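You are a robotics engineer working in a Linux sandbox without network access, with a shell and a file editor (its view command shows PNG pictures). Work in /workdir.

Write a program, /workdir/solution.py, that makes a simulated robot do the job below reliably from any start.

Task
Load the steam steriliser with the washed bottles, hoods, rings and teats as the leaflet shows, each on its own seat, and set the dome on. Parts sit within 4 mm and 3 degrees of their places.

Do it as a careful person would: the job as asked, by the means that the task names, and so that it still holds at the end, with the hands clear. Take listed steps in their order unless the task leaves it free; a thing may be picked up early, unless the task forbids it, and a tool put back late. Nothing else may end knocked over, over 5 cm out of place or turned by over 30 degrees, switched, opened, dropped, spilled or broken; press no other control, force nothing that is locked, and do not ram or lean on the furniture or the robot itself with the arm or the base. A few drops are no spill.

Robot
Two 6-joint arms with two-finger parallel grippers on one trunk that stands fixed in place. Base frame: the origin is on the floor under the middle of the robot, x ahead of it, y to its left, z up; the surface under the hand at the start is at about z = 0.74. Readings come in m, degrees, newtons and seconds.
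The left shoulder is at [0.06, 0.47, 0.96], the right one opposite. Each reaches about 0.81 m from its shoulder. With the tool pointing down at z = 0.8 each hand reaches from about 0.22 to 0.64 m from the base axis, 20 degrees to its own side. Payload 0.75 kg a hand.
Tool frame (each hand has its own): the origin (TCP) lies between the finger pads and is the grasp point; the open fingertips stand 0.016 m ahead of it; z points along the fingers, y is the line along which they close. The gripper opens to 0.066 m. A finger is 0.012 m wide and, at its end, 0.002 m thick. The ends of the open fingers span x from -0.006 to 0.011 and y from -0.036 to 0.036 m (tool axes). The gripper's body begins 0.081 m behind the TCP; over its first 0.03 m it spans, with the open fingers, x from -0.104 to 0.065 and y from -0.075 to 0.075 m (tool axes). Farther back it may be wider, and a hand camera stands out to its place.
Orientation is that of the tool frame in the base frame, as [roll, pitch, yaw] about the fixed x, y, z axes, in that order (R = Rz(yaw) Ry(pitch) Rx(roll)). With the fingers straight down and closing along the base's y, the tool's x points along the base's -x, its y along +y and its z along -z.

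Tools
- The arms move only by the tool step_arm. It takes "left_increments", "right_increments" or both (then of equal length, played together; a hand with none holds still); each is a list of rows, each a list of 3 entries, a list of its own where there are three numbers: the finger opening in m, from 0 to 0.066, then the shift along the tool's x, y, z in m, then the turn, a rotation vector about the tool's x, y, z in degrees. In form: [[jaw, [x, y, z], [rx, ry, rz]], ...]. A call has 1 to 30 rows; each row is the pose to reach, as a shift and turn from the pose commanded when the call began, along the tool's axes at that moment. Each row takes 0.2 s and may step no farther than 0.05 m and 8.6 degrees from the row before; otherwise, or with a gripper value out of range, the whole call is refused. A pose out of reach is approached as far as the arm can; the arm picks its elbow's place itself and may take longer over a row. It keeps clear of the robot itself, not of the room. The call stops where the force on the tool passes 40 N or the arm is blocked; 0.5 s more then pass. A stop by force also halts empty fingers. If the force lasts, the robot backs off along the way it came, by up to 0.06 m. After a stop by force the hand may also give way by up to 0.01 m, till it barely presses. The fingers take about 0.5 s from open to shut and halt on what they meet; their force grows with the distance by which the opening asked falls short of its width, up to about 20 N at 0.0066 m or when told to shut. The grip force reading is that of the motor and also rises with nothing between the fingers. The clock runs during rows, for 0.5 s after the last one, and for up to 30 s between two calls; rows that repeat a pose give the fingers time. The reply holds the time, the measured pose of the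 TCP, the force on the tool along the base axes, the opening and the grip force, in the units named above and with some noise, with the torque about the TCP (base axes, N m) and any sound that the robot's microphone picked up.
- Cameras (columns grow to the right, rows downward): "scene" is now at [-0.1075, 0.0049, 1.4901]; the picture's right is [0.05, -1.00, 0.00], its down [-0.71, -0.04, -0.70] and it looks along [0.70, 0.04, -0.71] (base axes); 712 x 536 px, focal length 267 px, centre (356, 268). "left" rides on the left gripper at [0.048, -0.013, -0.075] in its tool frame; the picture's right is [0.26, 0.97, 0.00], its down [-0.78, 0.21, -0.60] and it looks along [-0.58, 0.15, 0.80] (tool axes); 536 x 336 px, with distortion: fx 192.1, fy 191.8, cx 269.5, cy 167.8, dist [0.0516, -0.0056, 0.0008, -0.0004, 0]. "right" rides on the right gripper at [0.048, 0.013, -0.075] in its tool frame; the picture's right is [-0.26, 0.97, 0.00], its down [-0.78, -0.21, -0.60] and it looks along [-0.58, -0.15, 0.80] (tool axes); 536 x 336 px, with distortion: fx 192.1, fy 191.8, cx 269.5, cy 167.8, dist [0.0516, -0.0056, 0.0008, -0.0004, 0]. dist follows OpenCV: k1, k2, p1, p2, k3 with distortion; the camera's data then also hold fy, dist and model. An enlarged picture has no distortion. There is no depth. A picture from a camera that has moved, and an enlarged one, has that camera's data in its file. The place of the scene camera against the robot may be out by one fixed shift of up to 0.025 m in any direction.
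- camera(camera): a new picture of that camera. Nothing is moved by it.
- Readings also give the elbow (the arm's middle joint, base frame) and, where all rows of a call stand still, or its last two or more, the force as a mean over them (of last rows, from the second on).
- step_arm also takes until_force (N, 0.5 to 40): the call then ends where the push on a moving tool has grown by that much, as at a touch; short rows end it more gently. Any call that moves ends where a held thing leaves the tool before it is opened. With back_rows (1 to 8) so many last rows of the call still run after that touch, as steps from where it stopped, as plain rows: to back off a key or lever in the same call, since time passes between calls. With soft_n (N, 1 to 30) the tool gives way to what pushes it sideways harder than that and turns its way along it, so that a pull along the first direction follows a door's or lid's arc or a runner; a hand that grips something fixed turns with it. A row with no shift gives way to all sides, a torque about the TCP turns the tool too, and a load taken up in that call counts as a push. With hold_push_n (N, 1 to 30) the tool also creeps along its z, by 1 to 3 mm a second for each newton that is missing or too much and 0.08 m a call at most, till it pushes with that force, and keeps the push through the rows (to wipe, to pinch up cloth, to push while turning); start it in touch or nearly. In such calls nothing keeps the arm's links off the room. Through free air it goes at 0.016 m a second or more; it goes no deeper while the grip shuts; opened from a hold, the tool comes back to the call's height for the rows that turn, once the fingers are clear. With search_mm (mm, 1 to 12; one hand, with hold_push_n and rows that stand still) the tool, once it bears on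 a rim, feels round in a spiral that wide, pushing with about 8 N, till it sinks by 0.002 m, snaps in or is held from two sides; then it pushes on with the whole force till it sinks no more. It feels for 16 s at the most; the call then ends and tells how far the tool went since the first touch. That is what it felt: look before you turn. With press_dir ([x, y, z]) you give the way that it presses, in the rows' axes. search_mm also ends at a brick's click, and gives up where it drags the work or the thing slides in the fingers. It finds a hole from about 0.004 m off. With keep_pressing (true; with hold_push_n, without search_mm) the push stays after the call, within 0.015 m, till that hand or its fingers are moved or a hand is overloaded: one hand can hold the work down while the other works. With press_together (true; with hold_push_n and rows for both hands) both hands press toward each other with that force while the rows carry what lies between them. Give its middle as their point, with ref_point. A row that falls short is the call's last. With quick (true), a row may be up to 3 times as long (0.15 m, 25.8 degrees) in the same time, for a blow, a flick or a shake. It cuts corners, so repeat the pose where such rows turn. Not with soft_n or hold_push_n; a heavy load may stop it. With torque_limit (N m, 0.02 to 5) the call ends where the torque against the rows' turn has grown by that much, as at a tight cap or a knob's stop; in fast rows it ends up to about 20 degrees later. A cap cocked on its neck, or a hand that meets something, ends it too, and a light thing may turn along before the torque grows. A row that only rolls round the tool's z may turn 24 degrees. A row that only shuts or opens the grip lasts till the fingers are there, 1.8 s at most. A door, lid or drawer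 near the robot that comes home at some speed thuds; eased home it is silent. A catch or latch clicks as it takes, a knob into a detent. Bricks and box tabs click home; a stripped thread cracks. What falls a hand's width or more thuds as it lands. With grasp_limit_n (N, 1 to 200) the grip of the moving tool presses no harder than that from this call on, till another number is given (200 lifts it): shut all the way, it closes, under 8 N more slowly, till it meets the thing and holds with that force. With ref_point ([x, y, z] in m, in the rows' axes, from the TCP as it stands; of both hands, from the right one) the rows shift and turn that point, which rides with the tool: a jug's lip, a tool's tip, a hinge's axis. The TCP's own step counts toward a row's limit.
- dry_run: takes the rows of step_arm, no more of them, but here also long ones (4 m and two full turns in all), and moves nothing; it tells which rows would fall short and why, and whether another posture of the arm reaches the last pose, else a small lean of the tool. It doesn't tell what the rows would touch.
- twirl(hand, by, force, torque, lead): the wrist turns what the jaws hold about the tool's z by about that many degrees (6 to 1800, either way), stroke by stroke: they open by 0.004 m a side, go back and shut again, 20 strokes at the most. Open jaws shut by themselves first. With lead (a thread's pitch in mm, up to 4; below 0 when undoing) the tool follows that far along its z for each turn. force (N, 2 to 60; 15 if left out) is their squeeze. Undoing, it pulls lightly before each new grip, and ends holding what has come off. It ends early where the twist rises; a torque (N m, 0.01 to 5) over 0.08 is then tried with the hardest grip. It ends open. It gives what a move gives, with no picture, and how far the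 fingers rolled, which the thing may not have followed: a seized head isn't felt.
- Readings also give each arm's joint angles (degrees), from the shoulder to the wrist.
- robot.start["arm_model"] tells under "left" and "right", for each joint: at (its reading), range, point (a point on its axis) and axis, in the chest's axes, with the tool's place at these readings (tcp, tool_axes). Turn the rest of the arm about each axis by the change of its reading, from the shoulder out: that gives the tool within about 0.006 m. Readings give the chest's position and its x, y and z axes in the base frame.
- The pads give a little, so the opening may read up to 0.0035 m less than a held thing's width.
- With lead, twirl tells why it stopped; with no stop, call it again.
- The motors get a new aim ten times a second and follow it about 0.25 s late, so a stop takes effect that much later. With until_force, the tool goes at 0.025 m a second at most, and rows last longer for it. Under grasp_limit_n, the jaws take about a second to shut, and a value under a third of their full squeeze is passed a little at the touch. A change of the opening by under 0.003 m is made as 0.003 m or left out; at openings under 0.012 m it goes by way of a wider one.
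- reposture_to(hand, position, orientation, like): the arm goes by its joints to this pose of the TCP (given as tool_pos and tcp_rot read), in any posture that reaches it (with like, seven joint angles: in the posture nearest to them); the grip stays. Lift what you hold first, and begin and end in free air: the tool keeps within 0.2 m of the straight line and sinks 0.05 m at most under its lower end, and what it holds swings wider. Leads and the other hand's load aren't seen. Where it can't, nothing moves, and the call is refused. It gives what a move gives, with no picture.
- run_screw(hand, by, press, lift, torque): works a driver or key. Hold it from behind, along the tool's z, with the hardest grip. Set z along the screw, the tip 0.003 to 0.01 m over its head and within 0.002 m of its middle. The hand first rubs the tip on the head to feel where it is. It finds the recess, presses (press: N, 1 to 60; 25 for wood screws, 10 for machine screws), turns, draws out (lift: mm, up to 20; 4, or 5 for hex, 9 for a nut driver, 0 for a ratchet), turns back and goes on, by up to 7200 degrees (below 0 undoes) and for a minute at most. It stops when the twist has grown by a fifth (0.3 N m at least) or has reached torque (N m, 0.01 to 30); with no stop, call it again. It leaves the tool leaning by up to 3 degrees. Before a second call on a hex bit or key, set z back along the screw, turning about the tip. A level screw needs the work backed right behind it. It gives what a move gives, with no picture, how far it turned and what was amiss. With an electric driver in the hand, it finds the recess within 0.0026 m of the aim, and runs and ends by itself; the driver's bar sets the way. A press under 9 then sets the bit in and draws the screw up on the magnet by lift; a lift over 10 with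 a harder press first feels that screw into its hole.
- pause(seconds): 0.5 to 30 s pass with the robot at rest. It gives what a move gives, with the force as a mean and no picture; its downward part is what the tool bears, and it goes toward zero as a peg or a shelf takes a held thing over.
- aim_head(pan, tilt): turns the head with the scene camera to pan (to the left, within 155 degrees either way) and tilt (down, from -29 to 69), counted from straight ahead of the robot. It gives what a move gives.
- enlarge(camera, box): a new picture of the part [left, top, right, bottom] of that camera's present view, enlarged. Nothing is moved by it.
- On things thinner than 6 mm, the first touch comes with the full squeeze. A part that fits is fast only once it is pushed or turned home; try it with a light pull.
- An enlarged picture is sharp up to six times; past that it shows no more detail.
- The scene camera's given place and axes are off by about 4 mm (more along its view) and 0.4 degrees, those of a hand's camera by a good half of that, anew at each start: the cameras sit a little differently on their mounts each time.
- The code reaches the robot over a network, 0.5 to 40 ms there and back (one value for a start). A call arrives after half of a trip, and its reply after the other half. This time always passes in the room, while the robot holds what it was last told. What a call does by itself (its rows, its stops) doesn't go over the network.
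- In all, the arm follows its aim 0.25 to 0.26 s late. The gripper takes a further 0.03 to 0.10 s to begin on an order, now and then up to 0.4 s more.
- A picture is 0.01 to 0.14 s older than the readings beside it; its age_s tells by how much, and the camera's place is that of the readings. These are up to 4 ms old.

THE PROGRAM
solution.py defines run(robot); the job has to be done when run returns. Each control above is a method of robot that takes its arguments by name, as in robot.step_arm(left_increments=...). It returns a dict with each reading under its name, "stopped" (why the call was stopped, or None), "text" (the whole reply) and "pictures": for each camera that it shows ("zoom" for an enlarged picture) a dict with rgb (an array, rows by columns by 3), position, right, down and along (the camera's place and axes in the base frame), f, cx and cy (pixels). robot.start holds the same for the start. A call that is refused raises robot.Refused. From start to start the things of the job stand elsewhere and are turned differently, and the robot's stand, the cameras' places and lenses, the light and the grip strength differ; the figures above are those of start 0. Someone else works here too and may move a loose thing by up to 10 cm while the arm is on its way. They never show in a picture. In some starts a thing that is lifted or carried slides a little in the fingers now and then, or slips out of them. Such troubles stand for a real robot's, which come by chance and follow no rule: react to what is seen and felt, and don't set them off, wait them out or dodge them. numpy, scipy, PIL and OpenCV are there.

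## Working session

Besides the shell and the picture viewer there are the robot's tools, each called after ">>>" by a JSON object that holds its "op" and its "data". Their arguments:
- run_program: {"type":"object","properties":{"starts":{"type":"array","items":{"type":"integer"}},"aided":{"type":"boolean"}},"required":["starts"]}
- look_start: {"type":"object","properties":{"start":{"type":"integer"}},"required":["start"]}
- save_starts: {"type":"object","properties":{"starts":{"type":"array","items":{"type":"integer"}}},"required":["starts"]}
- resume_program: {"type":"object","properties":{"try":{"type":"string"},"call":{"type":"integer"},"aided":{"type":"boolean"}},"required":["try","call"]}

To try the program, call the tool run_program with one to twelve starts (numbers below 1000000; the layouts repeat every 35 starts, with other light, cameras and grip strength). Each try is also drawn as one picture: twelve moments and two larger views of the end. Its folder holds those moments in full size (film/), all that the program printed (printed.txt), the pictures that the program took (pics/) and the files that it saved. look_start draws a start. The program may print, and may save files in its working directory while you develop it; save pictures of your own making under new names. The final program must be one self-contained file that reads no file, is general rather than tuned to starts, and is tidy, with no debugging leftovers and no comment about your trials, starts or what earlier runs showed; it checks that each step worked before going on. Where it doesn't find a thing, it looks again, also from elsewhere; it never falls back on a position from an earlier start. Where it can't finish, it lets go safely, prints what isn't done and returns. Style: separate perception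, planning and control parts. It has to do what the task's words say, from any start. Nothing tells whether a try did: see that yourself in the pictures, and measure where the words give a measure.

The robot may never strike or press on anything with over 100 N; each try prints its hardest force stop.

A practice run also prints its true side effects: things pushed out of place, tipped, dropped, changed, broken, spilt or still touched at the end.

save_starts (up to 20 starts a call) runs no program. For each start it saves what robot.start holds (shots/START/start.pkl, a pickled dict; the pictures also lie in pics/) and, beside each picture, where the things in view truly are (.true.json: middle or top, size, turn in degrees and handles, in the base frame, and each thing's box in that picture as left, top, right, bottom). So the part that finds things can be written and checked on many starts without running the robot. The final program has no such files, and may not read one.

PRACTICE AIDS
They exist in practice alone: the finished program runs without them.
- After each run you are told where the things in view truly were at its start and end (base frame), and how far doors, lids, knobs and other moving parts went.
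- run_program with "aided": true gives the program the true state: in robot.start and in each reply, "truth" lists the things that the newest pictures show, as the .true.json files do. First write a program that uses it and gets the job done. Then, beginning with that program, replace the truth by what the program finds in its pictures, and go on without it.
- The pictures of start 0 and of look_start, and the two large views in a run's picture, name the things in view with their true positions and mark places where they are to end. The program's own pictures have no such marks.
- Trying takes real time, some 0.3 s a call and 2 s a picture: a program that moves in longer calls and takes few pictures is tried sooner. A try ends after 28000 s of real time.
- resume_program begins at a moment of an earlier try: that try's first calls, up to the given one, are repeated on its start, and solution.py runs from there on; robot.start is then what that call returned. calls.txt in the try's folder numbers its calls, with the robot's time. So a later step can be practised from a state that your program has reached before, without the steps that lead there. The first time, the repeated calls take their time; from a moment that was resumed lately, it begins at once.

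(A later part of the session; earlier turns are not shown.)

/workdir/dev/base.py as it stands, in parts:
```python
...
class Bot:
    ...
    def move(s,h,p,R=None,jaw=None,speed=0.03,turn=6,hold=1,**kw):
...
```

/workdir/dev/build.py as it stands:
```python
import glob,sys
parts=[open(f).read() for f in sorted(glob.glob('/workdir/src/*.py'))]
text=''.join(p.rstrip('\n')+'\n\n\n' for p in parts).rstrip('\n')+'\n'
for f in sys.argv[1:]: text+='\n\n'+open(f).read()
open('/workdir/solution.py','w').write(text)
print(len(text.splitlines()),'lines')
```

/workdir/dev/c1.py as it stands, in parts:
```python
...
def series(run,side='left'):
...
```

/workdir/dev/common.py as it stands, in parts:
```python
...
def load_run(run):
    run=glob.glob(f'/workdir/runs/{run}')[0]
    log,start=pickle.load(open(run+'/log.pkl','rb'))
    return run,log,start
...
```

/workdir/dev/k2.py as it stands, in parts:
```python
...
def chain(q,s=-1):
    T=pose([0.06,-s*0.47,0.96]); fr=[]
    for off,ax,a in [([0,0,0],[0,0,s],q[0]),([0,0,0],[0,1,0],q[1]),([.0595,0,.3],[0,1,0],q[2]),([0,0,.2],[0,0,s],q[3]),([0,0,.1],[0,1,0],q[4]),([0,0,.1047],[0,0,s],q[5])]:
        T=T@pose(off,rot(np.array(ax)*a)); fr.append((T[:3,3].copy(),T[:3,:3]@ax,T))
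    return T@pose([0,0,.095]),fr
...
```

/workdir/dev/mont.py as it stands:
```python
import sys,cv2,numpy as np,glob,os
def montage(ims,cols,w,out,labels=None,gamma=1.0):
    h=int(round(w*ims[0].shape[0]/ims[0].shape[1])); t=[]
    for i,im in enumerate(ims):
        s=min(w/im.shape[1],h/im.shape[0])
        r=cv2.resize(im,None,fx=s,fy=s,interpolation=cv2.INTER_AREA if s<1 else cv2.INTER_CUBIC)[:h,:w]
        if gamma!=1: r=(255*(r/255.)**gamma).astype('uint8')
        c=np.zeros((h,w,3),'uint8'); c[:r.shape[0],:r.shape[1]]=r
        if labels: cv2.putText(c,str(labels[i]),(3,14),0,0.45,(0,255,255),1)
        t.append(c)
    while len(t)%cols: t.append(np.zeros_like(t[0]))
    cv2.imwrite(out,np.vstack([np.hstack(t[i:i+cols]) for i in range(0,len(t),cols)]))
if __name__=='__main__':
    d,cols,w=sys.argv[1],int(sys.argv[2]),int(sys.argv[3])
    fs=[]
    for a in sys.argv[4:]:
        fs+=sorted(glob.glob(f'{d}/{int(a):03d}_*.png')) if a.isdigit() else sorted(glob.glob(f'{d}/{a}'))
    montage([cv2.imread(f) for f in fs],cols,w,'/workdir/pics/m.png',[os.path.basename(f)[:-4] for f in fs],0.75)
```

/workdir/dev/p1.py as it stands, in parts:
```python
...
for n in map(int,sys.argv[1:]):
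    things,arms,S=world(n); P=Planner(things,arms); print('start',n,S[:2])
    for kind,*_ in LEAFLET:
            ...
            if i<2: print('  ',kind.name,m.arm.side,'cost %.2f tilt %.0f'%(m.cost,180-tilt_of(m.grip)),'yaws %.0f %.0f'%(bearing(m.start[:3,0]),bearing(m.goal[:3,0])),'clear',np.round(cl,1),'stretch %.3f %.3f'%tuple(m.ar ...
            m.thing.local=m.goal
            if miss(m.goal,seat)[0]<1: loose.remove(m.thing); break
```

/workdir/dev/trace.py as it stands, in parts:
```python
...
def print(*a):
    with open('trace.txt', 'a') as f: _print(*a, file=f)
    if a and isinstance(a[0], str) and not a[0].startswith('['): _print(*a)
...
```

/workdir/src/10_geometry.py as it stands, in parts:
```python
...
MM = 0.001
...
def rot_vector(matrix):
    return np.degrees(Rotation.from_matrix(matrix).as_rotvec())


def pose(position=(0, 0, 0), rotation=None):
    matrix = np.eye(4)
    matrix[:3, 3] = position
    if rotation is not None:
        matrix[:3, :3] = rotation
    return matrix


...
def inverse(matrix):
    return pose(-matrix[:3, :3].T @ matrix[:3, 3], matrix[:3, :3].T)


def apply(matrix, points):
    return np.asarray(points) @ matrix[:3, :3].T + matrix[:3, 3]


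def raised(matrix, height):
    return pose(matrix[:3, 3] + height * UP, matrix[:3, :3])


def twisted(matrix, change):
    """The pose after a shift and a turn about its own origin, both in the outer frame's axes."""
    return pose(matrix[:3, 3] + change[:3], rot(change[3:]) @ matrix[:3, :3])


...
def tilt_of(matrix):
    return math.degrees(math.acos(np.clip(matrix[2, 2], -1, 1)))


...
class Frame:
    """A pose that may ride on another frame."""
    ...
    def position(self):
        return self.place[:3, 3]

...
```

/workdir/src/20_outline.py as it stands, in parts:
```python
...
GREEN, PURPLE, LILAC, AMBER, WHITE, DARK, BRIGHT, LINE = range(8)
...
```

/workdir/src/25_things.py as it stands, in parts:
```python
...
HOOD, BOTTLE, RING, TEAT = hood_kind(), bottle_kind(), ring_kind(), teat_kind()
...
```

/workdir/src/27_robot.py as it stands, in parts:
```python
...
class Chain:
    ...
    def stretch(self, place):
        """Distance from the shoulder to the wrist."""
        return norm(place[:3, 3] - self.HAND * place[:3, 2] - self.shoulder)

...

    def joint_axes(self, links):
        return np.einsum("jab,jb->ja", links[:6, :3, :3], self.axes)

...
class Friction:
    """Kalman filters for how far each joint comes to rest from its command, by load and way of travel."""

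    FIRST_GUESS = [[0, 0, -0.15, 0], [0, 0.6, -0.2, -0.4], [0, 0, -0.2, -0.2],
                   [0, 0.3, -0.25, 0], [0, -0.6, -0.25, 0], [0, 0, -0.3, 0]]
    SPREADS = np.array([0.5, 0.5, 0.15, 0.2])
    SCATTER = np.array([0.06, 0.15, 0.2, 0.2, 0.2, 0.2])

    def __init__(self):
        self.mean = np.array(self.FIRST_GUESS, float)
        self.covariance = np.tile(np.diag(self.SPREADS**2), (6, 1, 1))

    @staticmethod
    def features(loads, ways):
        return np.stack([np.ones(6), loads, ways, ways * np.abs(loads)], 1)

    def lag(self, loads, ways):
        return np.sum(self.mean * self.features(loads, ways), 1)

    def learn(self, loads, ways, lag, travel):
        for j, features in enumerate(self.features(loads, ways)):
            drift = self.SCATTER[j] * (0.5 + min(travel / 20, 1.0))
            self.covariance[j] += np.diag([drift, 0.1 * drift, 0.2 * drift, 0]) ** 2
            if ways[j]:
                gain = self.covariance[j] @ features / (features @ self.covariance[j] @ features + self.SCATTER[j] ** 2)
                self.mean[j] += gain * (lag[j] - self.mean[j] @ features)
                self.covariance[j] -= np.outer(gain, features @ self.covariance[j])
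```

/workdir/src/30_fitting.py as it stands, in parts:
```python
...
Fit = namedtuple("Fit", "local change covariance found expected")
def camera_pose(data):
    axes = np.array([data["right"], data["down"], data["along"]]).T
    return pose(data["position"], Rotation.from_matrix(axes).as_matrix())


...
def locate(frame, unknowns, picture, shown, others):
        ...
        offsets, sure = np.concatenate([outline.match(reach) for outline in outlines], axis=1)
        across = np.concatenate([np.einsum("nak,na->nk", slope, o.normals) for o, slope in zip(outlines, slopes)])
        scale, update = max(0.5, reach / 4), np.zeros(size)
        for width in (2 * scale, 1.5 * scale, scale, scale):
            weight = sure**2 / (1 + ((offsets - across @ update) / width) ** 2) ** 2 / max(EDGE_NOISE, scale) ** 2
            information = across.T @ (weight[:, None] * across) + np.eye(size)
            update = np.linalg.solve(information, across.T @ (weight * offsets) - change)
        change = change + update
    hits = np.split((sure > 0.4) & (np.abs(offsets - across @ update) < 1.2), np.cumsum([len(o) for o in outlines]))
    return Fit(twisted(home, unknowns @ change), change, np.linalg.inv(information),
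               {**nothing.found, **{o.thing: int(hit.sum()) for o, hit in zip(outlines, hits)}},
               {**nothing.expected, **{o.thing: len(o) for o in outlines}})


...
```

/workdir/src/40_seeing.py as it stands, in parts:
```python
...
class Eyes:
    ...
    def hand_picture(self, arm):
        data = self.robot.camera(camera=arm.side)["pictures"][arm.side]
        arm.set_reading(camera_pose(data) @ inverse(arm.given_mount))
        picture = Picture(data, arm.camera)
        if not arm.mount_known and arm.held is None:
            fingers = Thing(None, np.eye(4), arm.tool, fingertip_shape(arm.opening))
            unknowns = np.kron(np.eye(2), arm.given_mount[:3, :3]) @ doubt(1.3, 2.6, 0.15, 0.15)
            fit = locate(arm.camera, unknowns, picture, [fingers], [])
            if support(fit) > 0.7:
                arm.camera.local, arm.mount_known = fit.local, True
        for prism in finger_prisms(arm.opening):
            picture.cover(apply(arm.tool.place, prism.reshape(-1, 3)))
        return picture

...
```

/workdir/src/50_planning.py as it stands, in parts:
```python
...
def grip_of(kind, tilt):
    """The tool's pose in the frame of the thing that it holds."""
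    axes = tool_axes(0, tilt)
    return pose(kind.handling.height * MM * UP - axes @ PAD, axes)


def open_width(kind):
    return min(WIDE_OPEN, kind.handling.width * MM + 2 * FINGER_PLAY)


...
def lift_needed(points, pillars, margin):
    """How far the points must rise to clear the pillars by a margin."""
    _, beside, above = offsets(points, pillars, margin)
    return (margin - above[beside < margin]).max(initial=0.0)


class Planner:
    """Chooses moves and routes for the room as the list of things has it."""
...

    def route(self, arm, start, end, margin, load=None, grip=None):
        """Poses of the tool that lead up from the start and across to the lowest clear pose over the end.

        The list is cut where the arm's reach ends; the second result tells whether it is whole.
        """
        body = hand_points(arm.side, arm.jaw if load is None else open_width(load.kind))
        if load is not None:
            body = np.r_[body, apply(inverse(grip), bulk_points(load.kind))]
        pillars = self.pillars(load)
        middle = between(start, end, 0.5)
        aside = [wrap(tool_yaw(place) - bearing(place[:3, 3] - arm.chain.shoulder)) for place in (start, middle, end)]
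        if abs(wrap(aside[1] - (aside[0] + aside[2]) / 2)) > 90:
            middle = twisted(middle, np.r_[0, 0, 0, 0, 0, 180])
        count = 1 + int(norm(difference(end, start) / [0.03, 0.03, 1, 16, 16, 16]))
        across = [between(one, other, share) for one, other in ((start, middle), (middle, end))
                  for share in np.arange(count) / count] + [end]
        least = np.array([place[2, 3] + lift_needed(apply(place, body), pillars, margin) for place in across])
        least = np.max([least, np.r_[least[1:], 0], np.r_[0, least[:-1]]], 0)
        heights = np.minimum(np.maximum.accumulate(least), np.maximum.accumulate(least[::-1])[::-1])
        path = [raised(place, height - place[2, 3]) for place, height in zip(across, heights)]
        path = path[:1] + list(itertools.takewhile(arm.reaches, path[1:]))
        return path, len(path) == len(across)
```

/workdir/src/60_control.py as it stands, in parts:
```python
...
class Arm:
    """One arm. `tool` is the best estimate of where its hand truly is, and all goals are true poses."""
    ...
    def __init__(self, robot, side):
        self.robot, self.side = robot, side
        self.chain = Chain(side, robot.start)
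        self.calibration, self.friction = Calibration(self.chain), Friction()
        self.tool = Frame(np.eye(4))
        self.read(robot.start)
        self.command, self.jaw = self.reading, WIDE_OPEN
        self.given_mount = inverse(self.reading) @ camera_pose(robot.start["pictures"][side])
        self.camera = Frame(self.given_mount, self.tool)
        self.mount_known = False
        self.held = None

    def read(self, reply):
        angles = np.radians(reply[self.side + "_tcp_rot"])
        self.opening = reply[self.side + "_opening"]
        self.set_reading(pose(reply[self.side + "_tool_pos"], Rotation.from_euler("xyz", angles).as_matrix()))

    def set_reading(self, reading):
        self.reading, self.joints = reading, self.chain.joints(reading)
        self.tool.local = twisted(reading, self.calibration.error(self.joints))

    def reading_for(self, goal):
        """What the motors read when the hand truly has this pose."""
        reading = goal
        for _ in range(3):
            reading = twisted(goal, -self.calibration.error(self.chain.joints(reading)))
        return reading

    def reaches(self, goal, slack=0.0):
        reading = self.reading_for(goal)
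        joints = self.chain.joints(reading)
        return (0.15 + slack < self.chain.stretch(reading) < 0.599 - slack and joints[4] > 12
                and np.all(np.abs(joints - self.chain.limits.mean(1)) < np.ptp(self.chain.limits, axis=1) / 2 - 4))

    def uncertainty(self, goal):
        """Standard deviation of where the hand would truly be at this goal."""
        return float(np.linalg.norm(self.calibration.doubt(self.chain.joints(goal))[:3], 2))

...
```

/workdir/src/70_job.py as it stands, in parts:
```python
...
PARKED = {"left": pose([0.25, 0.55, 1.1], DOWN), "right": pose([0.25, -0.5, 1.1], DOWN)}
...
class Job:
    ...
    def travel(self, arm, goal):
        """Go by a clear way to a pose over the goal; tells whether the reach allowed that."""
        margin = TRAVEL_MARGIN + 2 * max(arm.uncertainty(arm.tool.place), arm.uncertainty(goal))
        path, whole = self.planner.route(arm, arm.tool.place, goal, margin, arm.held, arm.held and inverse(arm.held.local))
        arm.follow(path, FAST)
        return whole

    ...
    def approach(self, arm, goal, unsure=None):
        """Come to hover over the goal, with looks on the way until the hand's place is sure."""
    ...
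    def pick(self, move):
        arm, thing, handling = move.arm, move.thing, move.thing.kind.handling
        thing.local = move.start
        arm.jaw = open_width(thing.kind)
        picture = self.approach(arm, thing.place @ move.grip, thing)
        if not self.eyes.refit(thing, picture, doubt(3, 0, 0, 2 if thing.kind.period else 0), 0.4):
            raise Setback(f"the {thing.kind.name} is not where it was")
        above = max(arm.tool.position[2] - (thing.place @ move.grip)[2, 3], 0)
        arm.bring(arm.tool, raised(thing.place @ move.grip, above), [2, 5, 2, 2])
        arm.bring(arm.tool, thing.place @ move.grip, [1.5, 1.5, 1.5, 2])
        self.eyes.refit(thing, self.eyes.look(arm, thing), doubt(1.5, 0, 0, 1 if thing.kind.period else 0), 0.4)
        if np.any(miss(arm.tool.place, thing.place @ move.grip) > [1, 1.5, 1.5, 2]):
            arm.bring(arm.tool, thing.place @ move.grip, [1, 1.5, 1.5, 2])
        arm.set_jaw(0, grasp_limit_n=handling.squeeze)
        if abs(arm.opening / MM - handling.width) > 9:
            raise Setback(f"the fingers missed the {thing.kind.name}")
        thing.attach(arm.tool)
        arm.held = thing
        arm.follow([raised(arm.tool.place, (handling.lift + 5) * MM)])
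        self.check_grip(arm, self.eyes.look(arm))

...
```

```bash
cd /workdir && cat > dev/c2.py <<'EOF'
exec(open('dev/c1.py').read().split("if __name__")[0])
np.set_printoptions(precision=2,floatmode='fixed',sign=' ')
out,arm=series('008_start3'); D=[]
for a,b in zip(out,out[1:]):
    if b[0]=='cam':
        d=inverse(a[6])@b[6]; D.append(np.r_[d[:3,3]*1000,rot_vector(d[:3,:3])]); print(b[1],D[-1])
print(np.mean(D,0),np.std(D,0))
run,log,start=load_run('008_start3')
m=start['arm_model']['left']; T=pose(np.array(m['tcp'])+start['chest position'],np.array(m['tool_axes']).T)
class R: pass
R.start=start; a=Arm(R,'left'); d=inverse(a.reading)@T; print(d[:3,3]*1000,rot_vector(d[:3,:3]))
for e in log:
    if e[0]=='call' and e[1] in (28,29,30): print(e[4]['text'])
EOF
python3 dev/c2.py
```

```text
12 [ 0.10  0.32 -0.19 -0.00  0.10  0.09]
14 [ 0.20  0.11 -0.23  0.04  0.09  0.07]
18 [ 0.30  0.17  0.17 -0.01  0.04  0.05]
21 [ 0.37  0.45 -0.04 -0.01  0.03  0.05]
24 [ 0.38 -0.24 -0.43  0.03  0.02  0.08]
26 [ 0.15 -0.33 -0.19  0.05 -0.01  0.05]
30 [ 0.37 -0.22 -0.09 -0.01 -0.03 -0.01]
34 [ 0.35 -0.11 -0.43  0.08 -0.01  0.02]
36 [ 0.32 -0.30 -0.27  0.07 -0.01  0.01]
38 [ 0.41 -0.10 -0.11  0.03 -0.01  0.01]
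40 [ 0.15  0.23  0.21 -0.05  0.05  0.09]
45 [ 0.05  0.03  0.13 -0.05  0.08  0.12]
48 [ 0.08  0.33 -0.20 -0.05  0.08  0.08]
50 [ 0.61  0.06 -0.26  0.10  0.05  0.02]
53 [ 0.79  0.19 -0.14  0.12  0.04  0.08]
55 [ 0.71  0.28 -0.22  0.07  0.12  0.01]
60 [ 0.94  0.04 -0.08  0.04  0.09 -0.00]
63 [ 0.74  0.18 -0.31  0.10  0.03  0.02]
65 [ 0.66  0.29 -0.35  0.06  0.04  0.01]
67 [ 0.78  0.33 -0.32  0.12  0.10  0.03]
[ 0.42  0.09 -0.17  0.04  0.04  0.04] [ 0.27  0.23  0.18  0.05  0.04  0.04]
[-0.10  0.10  0.10] [ 0.02 -0.01 -0.03]
clock: 43.8
left_tool_pos: [0.3766, 0.0216, 0.8463]
left_tcp_rot: [-178.2, 11.1, -108.0]
left_wrist_force: [0.2, -0.3, 2.1]
left_torque: [0.1, 0.01, -0.04]
left_opening: 0.0486
left_finger_force: 8.6
left_joint angles: [58.3, 52.0, 0.0, 48.7, -9.6, 85.2, 131.3]
left_elbow: [0.2038, 0.238, 1.098]
right_tool_pos: [0.2454, -0.5011, 1.0965]
right_tcp_rot: [178.4, -0.1, -179.8]
right_wrist_force: [0.8, 1.1, -0.1]
right_torque: [-0.03, -0.01, 0.0]
right_opening: 0.066
right_finger_force: 0.0
right_joint angles: [-11.1, -31.6, 0.0, 112.1, 1.5, 99.9, -11.2]
right_elbow: [-0.045, -0.449, 1.2469]
left joints allow a turn about the tool's z of: [300.0, -40.0]
chest position: [-0.0, 0.0001, 0.9599]
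chest axes: [[1.0, 0.0, 0.0], [0.0, 1.0, 0.0], [0.0, 0.0, 1.0]]
head pan, tilt: [7.1, 50.0]
clock: 45.0
left_tool_pos: [0.374, 0.0241, 0.8428]
left_tcp_rot: [-178.4, 11.3, -107.7]
left_wrist_force: [6.6, -11.4, -2.3]
left_torque: [0.12, 0.08, 0.04]
left_opening: 0.0486
left_finger_force: 8.5
left_joint angles: [58.3, 51.5, 0.0, 50.2, -9.6, 84.5, 131.9]
left_elbow: [0.203, 0.239, 1.1]
right_tool_pos: [0.2454, -0.5011, 1.0965]
right_tcp_rot: [178.4, -0.1, -179.8]
right_wrist_force: [0.3, 0.5, 0.1]
right_torque: [0.02, -0.03, -0.01]
right_opening: 0.066
right_finger_force: 0.0
right_joint angles: [-11.1, -31.6, 0.0, 112.1, 1.5, 99.9, -11.2]
right_elbow: [-0.045, -0.449, 1.2469]
left joints allow a turn about the tool's z of: [300.0, -40.0]
chest position: [-0.0, 0.0001, 0.9599]
chest axes: [[1.0, 0.0, 0.0], [0.0, 1.0, 0.0], [0.0, 0.0, 1.0]]
head pan, tilt: [7.1, 50.0]
taken
```

```bash
cd /workdir && python3 - <<'EOF'
s=open('src/40_seeing.py').read()
s=s.replace("        arm.set_reading(camera_pose(data) @ inverse(arm.given_mount))\n","")
s=s.replace("arm.given_mount[:3, :3]","arm.camera.local[:3, :3]")
open('src/40_seeing.py','w').write(s)
s=open('src/60_control.py').read()
s=s.replace('''        self.given_mount = inverse(self.reading) @ camera_pose(robot.start["pictures"][side])
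        self.camera = Frame(self.given_mount, self.tool)''','''        self.camera = Frame(inverse(self.reading) @ camera_pose(robot.start["pictures"][side]), self.tool)''')
open('src/60_control.py','w').write(s)
s=open('src/30_fitting.py').read()
s=s.replace('''    hits = np.split((sure > 0.4) & (np.abs(offsets - across @ update) < 1.2), np.cumsum([len(o) for o in outlines]))
    return Fit(twisted(home, unknowns @ change), change, np.linalg.inv(information),
               {**nothing.found, **{o.thing: int(hit.sum()) for o, hit in zip(outlines, hits)}},
               {**nothing.expected, **{o.thing: len(o) for o in outlines}})''','''    hits = np.split((sure > 0.4) & (np.abs(offsets - across @ update) < 1.2), np.cumsum([len(o) for o in outlines]))
    return Fit(twisted(home, unknowns @ change), change, np.linalg.inv(information),
               {**nothing.found, **{o.thing: int(hit[o.kinds != LILAC].sum()) for o, hit in zip(outlines, hits)}},
               {**nothing.expected, **{o.thing: int(np.sum(o.kinds != LILAC)) for o in outlines}})''')
open('src/30_fitting.py','w').write(s)
s=open('src/70_job.py').read()
s=s.replace('''        picture = self.approach(arm, thing.place @ move.grip, thing)
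''','''        view = thing.place @ pose([-50 * MM, 0, 40 * MM]) @ move.grip
        picture = self.approach(arm, view, thing)
''')
s=s.replace('''        above = max(arm.tool.position[2] - (thing.place @ move.grip)[2, 3], 0)
''','''        self.travel(arm, thing.place @ move.grip)
        above = max(arm.tool.position[2] - (thing.place @ move.grip)[2, 3], 0)
''')
open('src/70_job.py','w').write(s)
EOF
sed -i 's/arm.set_reading(camera_pose(e\[4\]\[.pictures.\]\[side\])@inverse(arm.given_mount)); //' dev/c1.py
python3 dev/build.py dev/hooks.py dev/trace.py
```

```text
1422 lines
```

>>> {"op": "run_program", "data": {"starts": [3,0]}}

```text
start 3: the program ran to its end; ended at 147 s after 121 calls; force stops 0; side effects: none; picture: runs/010_start3/film.png
truly, at the start (base frame, m): steam steriliser middle [0.376, 0.1, 0.832], turned -90.0 degrees; purple washed hood middle [0.418, 0.511, 0.767], turned -90.0 degrees; purple washed ring middle [0.344, 0.511, 0.754], turned -90.0 degrees; purple washed bottle middle [0.5, 0.437, 0.79], turned 90.0 degrees; amber teat middle [0.276, 0.511, 0.765], turned -90.0 degrees; purple washed hood middle [0.418, 0.437, 0.767], turned -90.0 degrees; purple washed ring middle [0.344, 0.437, 0.754], turned -90.0 degrees; amber teat middle [0.276, 0.437, 0.765], turned -90.0 degrees; purple washed bottle middle [0.5, 0.511, 0.79], turned 90.0 degrees; purple washed bottle middle [0.5, 0.363, 0.79], turned 90.0 degrees; purple washed hood middle [0.418, 0.363, 0.767], turned -90.0 degrees; purple washed ring middle [0.344, 0.363, 0.754], turned -90.0 degrees; upper rack middle [0.286, -0.151, 0.762], turned -89.0 degrees; amber teat middle [0.276, 0.363, 0.765], turned -90.0 degrees; purple washed bottle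 middle [0.5, 0.289, 0.79], turned 90.0 degrees; purple washed hood middle [0.418, 0.289, 0.767], turned -90.0 degrees
truly, at the end (base frame, m): steam steriliser middle [0.376, 0.1, 0.832], turned -90.0 degrees; purple washed hood middle [0.376, 0.029, 0.823], turned 21.0 degrees; purple washed ring middle [0.344, 0.511, 0.754], turned -90.0 degrees; purple washed bottle middle [0.5, 0.437, 0.79], turned 90.0 degrees; amber teat middle [0.276, 0.511, 0.765], turned -90.0 degrees; purple washed hood middle [0.447, 0.1, 0.823], turned 150.0 degrees; purple washed ring middle [0.344, 0.437, 0.754], turned -90.0 degrees; amber teat middle [0.276, 0.437, 0.765], turned -90.0 degrees; purple washed bottle middle [0.5, 0.511, 0.79], turned 90.0 degrees; purple washed bottle middle [0.5, 0.363, 0.79], turned 90.0 degrees; purple washed hood middle [0.306, 0.1, 0.823], turned -51.0 degrees; purple washed ring middle [0.344, 0.363, 0.754], turned -90.0 degrees; upper rack middle [0.286, -0.151, 0.762], turned -89.0 degrees; amber teat middle [0.276, 0.363, 0.765], turned -90.0 degrees; purple washed bottle middle [0.5, 0.289, 0.79], turned 90.0 degrees; purple washed hood middle [0.418, 0.289, 0.767], turned -90.0 degrees
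Traceback (most recent call last):
  File "solution.py", line 1415, in run
    try: _run(robot)
         ~~~~^^^^^^^
  File "solution.py", line 1303, in run
    Job(robot).run()
    ~~~~~~~~~~~~~~^^
  File "solution.py", line 1293, in run
    self.pick(move)
    ~~~~~~~~~^^^^^^
  File "solution.py", line 1367, in <lambda>
    old = getattr(cls, name); setattr(cls, name, lambda *a, **k: f(old, *a, **k))
                                                                 ~^^^^^^^^^^^^^^
  File "solution.py", line 1407, in _
    return old(self, move)
  File "solution.py", line 1237, in pick
    picture = self.approach(arm, view, thing)
  File "solution.py", line 1230, in approach
    raise Setback(f"the {arm.side} hand could not get its bearings")
<run_path>.Setback: the left hand could not get its bearings

END [121 147s] real 173

start 0: the program ran to its end; ended at 20 s after 10 calls; force stops 0; side effects: none; picture: runs/010_start0/film.png
truly, at the start (base frame, m): steam steriliser middle [0.476, 0.05, 0.832], turned -90.0 degrees; purple washed hood middle [0.512, 0.467, 0.767], turned -86.0 degrees; purple washed ring middle [0.438, 0.462, 0.754], turned -86.0 degrees; purple washed bottle middle [0.599, 0.399, 0.79], turned 94.0 degrees; amber teat middle [0.37, 0.457, 0.765], turned -86.0 degrees; purple washed hood middle [0.517, 0.393, 0.767], turned -86.0 degrees; purple washed ring middle [0.443, 0.388, 0.754], turned -86.0 degrees; amber teat middle [0.375, 0.384, 0.765], turned -86.0 degrees; purple washed bottle middle [0.594, 0.473, 0.79], turned 94.0 degrees; purple washed bottle middle [0.604, 0.325, 0.79], turned 94.0 degrees; purple washed hood middle [0.522, 0.32, 0.767], turned -86.0 degrees; purple washed ring middle [0.448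, 0.314, 0.754], turned -86.0 degrees; upper rack middle [0.396, -0.185, 0.762], turned -90.0 degrees; amber teat middle [0.38, 0.31, 0.765], turned -86.0 degrees; purple washed bottle middle [0.609, 0.251, 0.79], turned 94.0 degrees; purple washed hood middle [0.527, 0.246, 0.767], turned -86.0 degrees
truly, at the end (base frame, m): steam steriliser middle [0.476, 0.05, 0.832], turned -90.0 degrees; purple washed hood middle [0.512, 0.467, 0.767], turned -86.0 degrees; purple washed ring middle [0.438, 0.462, 0.754], turned -86.0 degrees; purple washed bottle middle [0.599, 0.399, 0.79], turned 94.0 degrees; amber teat middle [0.37, 0.457, 0.765], turned -86.0 degrees; purple washed hood middle [0.517, 0.393, 0.767], turned -86.0 degrees; purple washed ring middle [0.443, 0.388, 0.754], turned -86.0 degrees; amber teat middle [0.375, 0.384, 0.765], turned -86.0 degrees; purple washed bottle middle [0.594, 0.473, 0.79], turned 94.0 degrees; purple washed bottle middle [0.604, 0.325, 0.79], turned 94.0 degrees; purple washed hood middle [0.522, 0.32, 0.767], turned -86.0 degrees; purple washed ring middle [0.448, 0.314, 0.754], turned -86.0 degrees; upper rack middle [0.396, -0.185, 0.762], turned -90.0 degrees; amber teat middle [0.38, 0.31, 0.765], turned -86.0 degrees; purple washed bottle middle [0.609, 0.251, 0.79], turned 94.0 degrees; purple washed hood middle [0.527, 0.246, 0.767], turned -86.0 degrees
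Traceback (most recent call last):
  File "solution.py", line 1415, in run
    try: _run(robot)
         ~~~~^^^^^^^
  File "solution.py", line 1303, in run
    Job(robot).run()
    ~~~~~~~~~~~~~~^^
  File "solution.py", line 1293, in run
    self.pick(move)
    ~~~~~~~~~^^^^^^
  File "solution.py", line 1367, in <lambda>
    old = getattr(cls, name); setattr(cls, name, lambda *a, **k: f(old, *a, **k))
                                                                 ~^^^^^^^^^^^^^^
  File "solution.py", line 1407, in _
    return old(self, move)
  File "solution.py", line 1239, in pick
    raise Setback(f"the {thing.kind.name} is not where it was")
<run_path>.Setback: the hood is not where it was

END [10 20s] real 22
```

```bash
cd /workdir; grep '^\[' runs/010_start3/trace.txt | tail -14 | cut -c1-170;  grep '^\[' runs/010_start0/trace.txt | cut -c1-170; ls runs/010_start3/pics | tail -4; python3 - <<'EOF'
import sys; sys.path.insert(0,'dev')
from mont import *
ims=[cv2.imread(f) for f in ['runs/010_start0/v010.jpg',sorted(glob.glob('runs/010_start3/pics/*left.png'))[-1]]]
montage(ims,2,800,'pics/m.png')
EOF
```

```text
[109 138s]   refit hood  True sup 0.69 n 29 chi 0.9 (1.2 -0.1 0.4 0.0 0.7 -0.0) sd (0.4 0.2 1.2 1.4 1.1)
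[109 138s] PICK hood left tilt 30 yaws -50 -90 (0.412 0.286 0.744) -> (0.371 0.169 0.800)
[110 142s]   travel l False sigma 1.7 left (34.7 101.1 -24.6 -1.8 -3.0 -22.4)
[111 142s]   orient l True sup 0.80 n 360 chi 0.4 (0.1 0.2 0.1 0.0 -0.1 0.1) sd (0.1 0.1 0.1 0.1 0.1 0.0)
[112 143s]   travel l False sigma 1.7 left (30.5 88.0 -24.1 -1.7 -2.7 -19.7)
[113 143s]   orient l True sup 0.81 n 339 chi 0.4 (-0.3 0.1 -0.0 0.0 0.0 0.0) sd (0.1 0.1 0.1 0.1 0.1 0.1)
[114 144s]   travel l False sigma 1.7 left (30.9 87.9 -24.1 -1.7 -2.7 -19.7)
[115 144s]   orient l True sup 0.80 n 340 chi 0.2 (0.0 -0.0 0.0 0.0 0.0 0.0) sd (0.1 0.1 0.1 0.1 0.1 0.0)
[116 145s]   travel l False sigma 1.7 left (31.0 87.8 -24.2 -1.7 -2.7 -19.7)
[117 145s]   orient l True sup 0.81 n 342 chi 0.3 (0.0 -0.0 -0.1 -0.0 -0.0 -0.0) sd (0.1 0.1 0.1 0.1 0.1 0.0)
[118 146s]   travel l False sigma 1.7 left (31.0 87.8 -24.1 -1.7 -2.7 -19.7)
[119 146s]   orient l True sup 0.81 n 342 chi 0.2 (-0.0 -0.0 0.0 -0.0 -0.0 -0.0) sd (0.1 0.1 0.1 0.0 0.1 0.0)
[120 147s]   travel l False sigma 1.7 left (31.1 87.8 -24.1 -1.7 -2.7 -19.7)
[121 147s]   orient l True sup 0.81 n 343 chi 0.3 (0.0 0.0 0.0 -0.0 -0.0 0.0) sd (0.1 0.1 0.1 0.0 0.1 0.0)
[1 4s]   travel l True sigma 21.8 left (0.6 1.0 2.2 1.1 0.4 0.1)
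[2 10s]   travel r True sigma 21.6 left (3.9 0.1 3.2 -1.2 0.0 0.0)
[8 10s]   refit steriliser  True sup 0.90 n 989 chi 0.7 (-0.5 0.3 0.4 0.3 0.1 0.1) sd (0.4 0.1 0.4 0.1 0.1 0.1)
[8 10s] PICK hood left tilt 56 yaws -80 -90 (0.515 0.473 0.744) -> (0.550 0.056 0.800)
[9 20s]   travel l True sigma 28.3 left (-0.8 6.3 -101.6 0.0 -0.7 0.7)
[10 20s]   orient l True sup 0.67 n 1032 chi 2.0 (-5.5 1.5 -11.0 3.9 2.1 -2.5) sd (0.3 0.2 0.2 0.0 0.1 0.1)
[10 20s]   refit hood  False sup 0.00 n 0 chi 0.0 (0.0 0.0 0.0 0.0 0.0 0.0) sd (3.0 3.0)
140_left.json
140_left.png
142_left.json
142_left.png
```

View /workdir/pics/m.png

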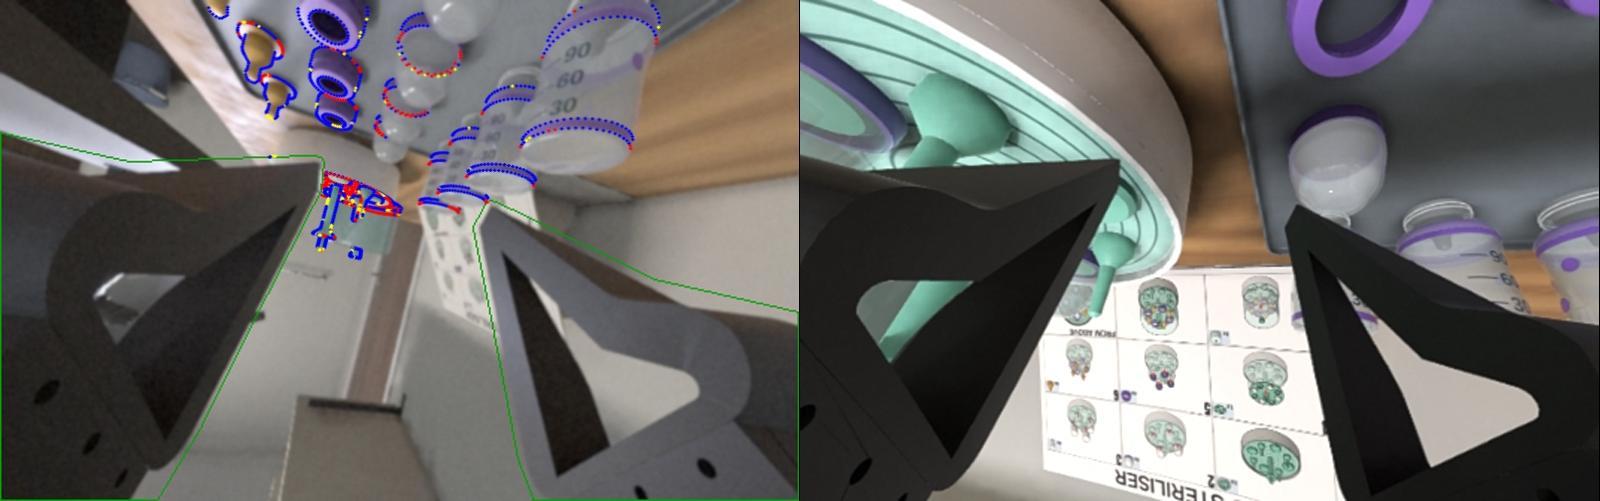

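```bash
cd /workdir && python3 - <<'EOF'
s=open('src/60_control.py').read()
a=s.index('    def reaches('); b=s.index('    def uncertainty(')
s=s[:a]+'''    def reaches(self, goal, slack=0.0):
        reading = self.reading_for(goal)
        joints = self.chain.joints(reading)
        return (0.15 + slack < self.chain.stretch(reading) < 0.599 - slack and not self.chain.cramped(joints, slack / MM)
                and np.all(np.abs(joints - self.chain.limits.mean(1)) < np.ptp(self.chain.limits, axis=1) / 2 - 4))

'''+s[b:]
open('src/60_control.py','w').write(s)
s=open('src/27_robot.py').read()
s=s.replace('''    def joint_axes(''','''    @staticmethod
    def cramped(joints, slack=0.0):
        """Whether the wrist is so straight, or so far bent back, that the forearm would have to whirl."""
        return joints[4] < 16 + slack or abs(joints[3]) > 125 - slack

    def joint_axes(''')
open('src/27_robot.py','w').write(s)
s=open('src/50_planning.py').read()
s=s.replace('''        least = np.array([place[2, 3] + lift_needed(apply(place, body), pillars, margin) for place in across])
''','''        least = np.array([place[2, 3] + lift_needed(apply(place, body), pillars, margin) for place in across])
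        for i, place in enumerate(across):
            while least[i] < 1.2 and arm.chain.cramped(arm.chain.joints(arm.reading_for(raised(place, least[i] - place[2, 3]))), 3):
                least[i] += 10 * MM
''')
s=s.replace('''    def route(''','''    def viewpoint(self, move):
        """A pose of the tool, short of the thing, from which its camera sees it well."""
        short = move.start @ pose([-50 * MM, 0, 40 * MM])
        steep = short @ grip_of(move.thing.kind, min(20, 180 - tilt_of(move.grip)))
        return steep if move.arm.reaches(raised(steep, 40 * MM)) else short @ move.grip

    def route(''')
open('src/50_planning.py','w').write(s)
s=open('src/70_job.py').read()
s=s.replace('''        view = thing.place @ pose([-50 * MM, 0, 40 * MM]) @ move.grip
        picture = self.approach(arm, view, thing)
''','''        picture = self.approach(arm, self.planner.viewpoint(move), thing)
''')
s=s.replace('''        self.travel(arm, thing.place @ move.grip)
''','''        self.approach(arm, thing.place @ move.grip, thing)
''')
open('src/70_job.py','w').write(s)
EOF
cat >> dev/p1.py <<'EOF'
EOF
python3 - <<'EOF'
s=open('/workdir/dev/p1.py').read()
s=s.replace("            m.thing.local=m.goal\n","""            a=m.arm; a.jaw=open_width(kind); v=P.viewpoint(m); ok=[]
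            for g in (v,m.start@m.grip):
                path,whole=P.route(a,at[a.side],g,.014); at[a.side]=path[-1]; ok.append(whole)
            if not all(ok): print('     travel fails',ok)
            at[a.side]=m.goal@m.grip
            if kind.count==1 or i==3 and kind in (BOTTLE,TEAT):
                m.thing.local=m.goal; path,whole=P.route(a,at[a.side],PARKED[a.side],.014); at[a.side]=PARKED[a.side]
                if not whole: print('     park fails',len(path))
            m.thing.local=m.goal
""").replace("P=Planner(things,arms);","P=Planner(things,arms); at=dict(PARKED);").replace("if i<2:","if i<1 or m.cost>5:")
open('/workdir/dev/p1.py','w').write(s)
EOF
python3 dev/p1.py 0 5 8 16 1 3 2
```

```text
start 0 [0.476, 0.05]
   hood left cost 3.42 tilt 50 yaws -30 0 clear [14.4  7.3] stretch 0.326 0.554 t 0.6 [ 0.476  -0.0214]
   bottle left cost 1.21 tilt 30 yaws -40 -30 clear [20.2 14.4] stretch 0.461 0.573 t 0.3 [ 0.5265 -0.0005]
   rack right cost 1.54 tilt 50 yaws 90 90 clear [15.5  9.1] stretch 0.362 0.561 t 0.1 [0.476 0.05 ]
   ring left cost 5.90 tilt 44 yaws 10 -0 clear [3.6 3.6] stretch 0.348 0.564 t 0.6 [ 0.476 -0.013]
   ring left cost 5.79 tilt 44 yaws -100 -100 clear [3.6 3.6] stretch 0.428 0.585 t 0.4 [0.539 0.05 ]
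   teat left cost 6.47 tilt 30 yaws 0 -20 clear [10.   2.3] stretch 0.306 0.583 t 0.3 [0.522 0.004]
   dome right cost 1.36 tilt 56 yaws 40 70 clear [30.  24.9] stretch 0.402 0.522 t 0.2 [0.476 0.05 ]
start 5 [0.476, 0.1]
   hood left cost 3.43 tilt 50 yaws -30 -90 clear [14.4  7.3] stretch 0.342 0.531 t 0.4 [0.5474 0.1   ]
   bottle left cost 0.66 tilt 30 yaws -40 -30 clear [20.2 14.4] stretch 0.470 0.538 t 0.3 [0.5265 0.0495]
   rack right cost 2.34 tilt 56 yaws 90 90 clear [13.8  9.1] stretch 0.379 0.582 t 0.1 [0.476 0.1  ]
   ring left cost 5.27 tilt 37 yaws -110 -100 clear [3.7 3.7] stretch 0.425 0.572 t 0.5 [0.539 0.1  ]
   ring left cost 5.19 tilt 37 yaws 10 10 clear [3.7 3.7] stretch 0.285 0.555 t 0.5 [0.476 0.037]
   teat left cost 4.43 tilt 20 yaws -40 -10 clear [10.5  3.9] stretch 0.272 0.587 t 0.6 [0.522 0.054]
   dome right cost 0.17 tilt 30 yaws 30 40 clear [30. 30.] stretch 0.480 0.390 t 0.4 [ 0.361 -0.115]
   dome left cost 0.73 tilt 50 yaws -50 -60 clear [30.  24.8] stretch 0.512 0.436 t 0.2 [0.476 0.1  ]
start 8 [0.426, 0.15]
   hood left cost 3.36 tilt 10 yaws -40 -160 clear [17.2  5.8] stretch 0.394 0.566 t 0.7 [0.4974 0.15  ]
   bottle left cost 0.29 tilt 10 yaws -60 -30 clear [23.  24.2] stretch 0.481 0.540 t 0.6 [0.4765 0.0995]
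   rack left cost 0.69 tilt 30 yaws -90 -90 clear [22.   9.1] stretch 0.535 0.453 t 0.1 [0.426 0.15 ]
   ring left cost 3.65 tilt 0 yaws -50 -50 clear [6. 6.] stretch 0.334 0.563 t 0.7 [0.489 0.15 ]
   teat left cost 2.04 tilt 0 yaws 30 40 clear [12.   8.6] stretch 0.280 0.578 t 0.8 [0.472 0.104]
   dome right cost 0.14 tilt 30 yaws 40 50 clear [30. 30.] stretch 0.457 0.400 t 0.6 [ 0.311 -0.065]
   dome left cost 0.31 tilt 37 yaws -60 -50 clear [30.  25.1] stretch 0.483 0.408 t 0.2 [0.426 0.15 ]
start 16 [0.426, 0.05]
   hood left cost 3.51 tilt 50 yaws -40 0 clear [11.6  7.3] stretch 0.301 0.533 t 0.7 [ 0.426  -0.0214]
   bottle left cost 0.67 tilt 30 yaws -40 -30 clear [20.2 14.4] stretch 0.412 0.541 t 0.4 [ 0.4765 -0.0005]
   rack right cost 0.99 tilt 37 yaws 90 90 clear [21.7  9.1] stretch 0.328 0.557 t 0.1 [0.426 0.05 ]
   ring left cost 5.23 tilt 37 yaws 10 10 clear [3.7 3.7] stretch 0.323 0.574 t 0.7 [ 0.426 -0.013]
   teat left cost 4.40 tilt 20 yaws -80 -80 clear [10.5  3.9] stretch 0.261 0.586 t 0.7 [0.472 0.004]
   dome right cost 0.80 tilt 50 yaws 40 50 clear [30.  24.8] stretch 0.368 0.500 t 0.2 [0.426 0.05 ]
start 1 [0.426, 0.1]
   hood left cost 3.37 tilt 50 yaws -30 0 clear [14.4  7.3] stretch 0.297 0.487 t 0.8 [0.426  0.0286]
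   bottle left cost 0.39 tilt 20 yaws -40 -30 clear [17.7 17.9] stretch 0.444 0.538 t 0.4 [0.4765 0.0495]
   rack left cost 0.88 tilt 37 yaws -90 -90 clear [21.7  9.1] stretch 0.559 0.463 t 0.1 [0.426 0.1  ]
   ring left cost 4.41 tilt 30 yaws 10 20 clear [4. 4.] stretch 0.298 0.557 t 0.8 [0.426 0.037]
   teat left cost 3.22 tilt 30 yaws -20 30 clear [10.   6.7] stretch 0.182 0.586 t 0.8 [0.472 0.054]
   dome right cost 1.52 tilt 56 yaws 40 70 clear [30.  24.9] stretch 0.361 0.527 t 0.2 [0.426 0.1  ]
start 3 [0.376, 0.1]
   hood left cost 3.34 tilt 10 yaws -40 70 clear [17.2  5.8] stretch 0.333 0.567 t 0.8 [0.376  0.0286]
   bottle left cost 0.28 tilt 10 yaws -60 -50 clear [23.  20.2] stretch 0.447 0.539 t 0.6 [0.4265 0.0495]
   rack left cost 0.70 tilt 30 yaws -90 -90 clear [22.   9.1] stretch 0.555 0.442 t 0.1 [0.376 0.1  ]
   ring left cost 3.64 tilt 0 yaws -50 -40 clear [6. 6.] stretch 0.298 0.564 t 0.8 [0.376 0.037]
   teat left cost 2.09 tilt 0 yaws 20 40 clear [12.   8.6] stretch 0.218 0.578 t 0.8 [0.422 0.054]
   dome right cost 1.06 tilt 50 yaws 50 60 clear [30.  24.8] stretch 0.344 0.515 t 0.2 [0.376 0.1  ]
start 2 [0.376, 0.05]
   hood left cost 3.52 tilt 50 yaws -40 0 clear [11.6  7.3] stretch 0.255 0.516 t 0.8 [ 0.376  -0.0214]
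   bottle left cost 0.42 tilt 20 yaws -50 -30 clear [24.6 17.9] stretch 0.396 0.545 t 0.4 [ 0.4265 -0.0005]
   rack right cost 0.73 tilt 30 yaws 90 90 clear [22.   9.1] stretch 0.298 0.546 t 0.1 [0.376 0.05 ]
   ring left cost 4.79 tilt 10 yaws -40 -40 clear [5.2 5.2] stretch 0.324 0.569 t 0.7 [ 0.376 -0.013]
   teat left cost 3.02 tilt 30 yaws -100 -120 clear [10.   6.7] stretch 0.259 0.578 t 0.7 [0.422 0.004]
   dome right cost 0.61 tilt 44 yaws 40 60 clear [30.  24.9] stretch 0.337 0.493 t 0.2 [0.376 0.05 ]
```

```bash
cd /workdir && python3 dev/build.py dev/hooks.py dev/trace.py
```

```text
1435 lines
```

>>> {"op": "run_program", "data": {"starts": [3,0]}}

```text
start 3: the program ran to its end; ended at 604 s after 503 calls; force stops 0; side effects: st teat is still touched; picture: runs/011_start3/film.png
truly, at the start (base frame, m): steam steriliser middle [0.376, 0.1, 0.832], turned -90.0 degrees; purple washed hood middle [0.418, 0.511, 0.767], turned -90.0 degrees; purple washed ring middle [0.344, 0.511, 0.754], turned -90.0 degrees; purple washed bottle middle [0.5, 0.437, 0.79], turned 90.0 degrees; amber teat middle [0.276, 0.511, 0.765], turned -90.0 degrees; purple washed hood middle [0.418, 0.437, 0.767], turned -90.0 degrees; purple washed ring middle [0.344, 0.437, 0.754], turned -90.0 degrees; amber teat middle [0.276, 0.437, 0.765], turned -90.0 degrees; purple washed bottle middle [0.5, 0.511, 0.79], turned 90.0 degrees; purple washed bottle middle [0.5, 0.363, 0.79], turned 90.0 degrees; purple washed hood middle [0.418, 0.363, 0.767], turned -90.0 degrees; purple washed ring middle [0.344, 0.363, 0.754], turned -90.0 degrees; upper rack middle [0.286, -0.151, 0.762], turned -89.0 degrees; amber teat middle [0.276, 0.363, 0.765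], turned -90.0 degrees; purple washed bottle middle [0.5, 0.289, 0.79], turned 90.0 degrees; purple washed hood middle [0.418, 0.289, 0.767], turned -90.0 degrees
truly, at the end (base frame, m): steam steriliser middle [0.376, 0.1, 0.832], turned -90.0 degrees; purple washed hood middle [0.376, 0.029, 0.823], turned 20.0 degrees; purple washed ring middle [0.313, 0.101, 0.912], turned 140.0 degrees; amber teat middle [0.422, 0.053, 0.925], turned -81.0 degrees; purple washed ring middle [0.44, 0.101, 0.912], turned -100.0 degrees; amber teat middle [0.278, 0.438, 0.774], turned -90.0 degrees; purple washed bottle middle [0.325, 0.051, 0.846], turned 120.0 degrees; purple washed bottle middle [0.325, 0.151, 0.846], turned 70.0 degrees; purple washed hood middle [0.306, 0.099, 0.823], turned -39.0 degrees; purple washed ring middle [0.376, 0.037, 0.912], turned -80.0 degrees; upper rack middle [0.376, 0.1, 0.921], turned -90.0 degrees; amber teat middle [0.33, 0.053, 0.925], turned -89.0 degrees; purple washed bottle middle [0.426, 0.051, 0.846], turned 100.0 degrees; purple washed hood middle [0.376, 0.171, 0.823], turned -119.0 degrees; steriliser dome middle [0.488, -0.28, 0.833], turned -91.0 degrees; purple washed ring middle [0.377, 0.163, 0.912], turned -140.0 degrees
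Traceback (most recent call last):
  File "solution.py", line 1428, in run
    try: _run(robot)
         ~~~~^^^^^^^
  File "solution.py", line 1316, in run
    Job(robot).run()
    ~~~~~~~~~~~~~~^^
  File "solution.py", line 1306, in run
    self.pick(move)
    ~~~~~~~~~^^^^^^
  File "solution.py", line 1380, in <lambda>
    old = getattr(cls, name); setattr(cls, name, lambda *a, **k: f(old, *a, **k))
                                                                 ~^^^^^^^^^^^^^^
  File "solution.py", line 1420, in _
    return old(self, move)
  File "solution.py", line 1266, in pick
    self.check_grip(arm, self.eyes.look(arm))
    ~~~~~~~~~~~~~~~^^^^^^^^^^^^^^^^^^^^^^^^^^
  File "solution.py", line 1270, in check_grip
    raise Setback(f"the {arm.held.kind.name} is not seen in the hand")
<run_path>.Setback: the teat is not seen in the hand

END [503 604s] real 677

start 0: the program ran to its end; ended at 347 s after 265 calls; force stops 0; side effects: st rack is still touched; picture: runs/011_start0/film.png
truly, at the start (base frame, m): steam steriliser middle [0.476, 0.05, 0.832], turned -90.0 degrees; purple washed hood middle [0.512, 0.467, 0.767], turned -86.0 degrees; purple washed ring middle [0.438, 0.462, 0.754], turned -86.0 degrees; purple washed bottle middle [0.599, 0.399, 0.79], turned 94.0 degrees; amber teat middle [0.37, 0.457, 0.765], turned -86.0 degrees; purple washed hood middle [0.517, 0.393, 0.767], turned -86.0 degrees; purple washed ring middle [0.443, 0.388, 0.754], turned -86.0 degrees; amber teat middle [0.375, 0.384, 0.765], turned -86.0 degrees; purple washed bottle middle [0.594, 0.473, 0.79], turned 94.0 degrees; purple washed bottle middle [0.604, 0.325, 0.79], turned 94.0 degrees; purple washed hood middle [0.522,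 0.32, 0.767], turned -86.0 degrees; purple washed ring middle [0.448, 0.314, 0.754], turned -86.0 degrees; upper rack middle [0.396, -0.185, 0.762], turned -90.0 degrees; amber teat middle [0.38, 0.31, 0.765], turned -86.0 degrees; purple washed bottle middle [0.609, 0.251, 0.79], turned 94.0 degrees; purple washed hood middle [0.527, 0.246, 0.767], turned -86.0 degrees
truly, at the end (base frame, m): steam steriliser middle [0.476, 0.05, 0.832], turned -90.0 degrees; purple washed hood middle [0.549, 0.049, 0.823], turned -96.0 degrees; purple washed ring middle [0.438, 0.462, 0.754], turned -86.0 degrees; purple washed bottle middle [0.526, 0.101, 0.846], turned 54.0 degrees; amber teat middle [0.37, 0.458, 0.765], turned -86.0 degrees; purple washed hood middle [0.477, -0.021, 0.823], turned -46.0 degrees; purple washed ring middle [0.443, 0.388, 0.754], turned -86.0 degrees; amber teat middle [0.375, 0.384, 0.765], turned -86.0 degrees; purple washed bottle middle [0.526, -0.002, 0.846], turned 104.0 degrees; purple washed bottle middle [0.424, 0.0, 0.846], turned 124.0 degrees; purple washed hood middle [0.477, 0.121, 0.823], turned -125.0 degrees; purple washed ring middle [0.448, 0.314, 0.754], turned -86.0 degrees; upper rack middle [0.477, 0.049, 0.976], turned -90.0 degrees; amber teat middle [0.38, 0.31, 0.765], turned -86.0 degrees; purple washed bottle middle [0.425, 0.102, 0.846], turned 83.0 degrees; purple washed hood middle [0.405, 0.051, 0.823], turned -86.0 degrees
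Traceback (most recent call last):
  File "solution.py", line 1428, in run
    try: _run(robot)
         ~~~~^^^^^^^
  File "solution.py", line 1316, in run
    Job(robot).run()
    ~~~~~~~~~~~~~~^^
  File "solution.py", line 1307, in run
    self.put(move)
    ~~~~~~~~^^^^^^
  File "solution.py", line 1380, in <lambda>
    old = getattr(cls, name); setattr(cls, name, lambda *a, **k: f(old, *a, **k))
                                                                 ~^^^^^^^^^^^^^^
  File "solution.py", line 1424, in _
    return old(self, move)
  File "solution.py", line 1274, in put
    self.check_grip(arm, self.approach(arm, move.goal @ inverse(thing.local)))
                         ~~~~~~~~~~~~~^^^^^^^^^^^^^^^^^^^^^^^^^^^^^^^^^^^^^^^
  File "solution.py", line 1244, in approach
    raise Setback(f"the {arm.side} hand could not get its bearings")
<run_path>.Setback: the right hand could not get its bearings

END [265 347s] real 369
```

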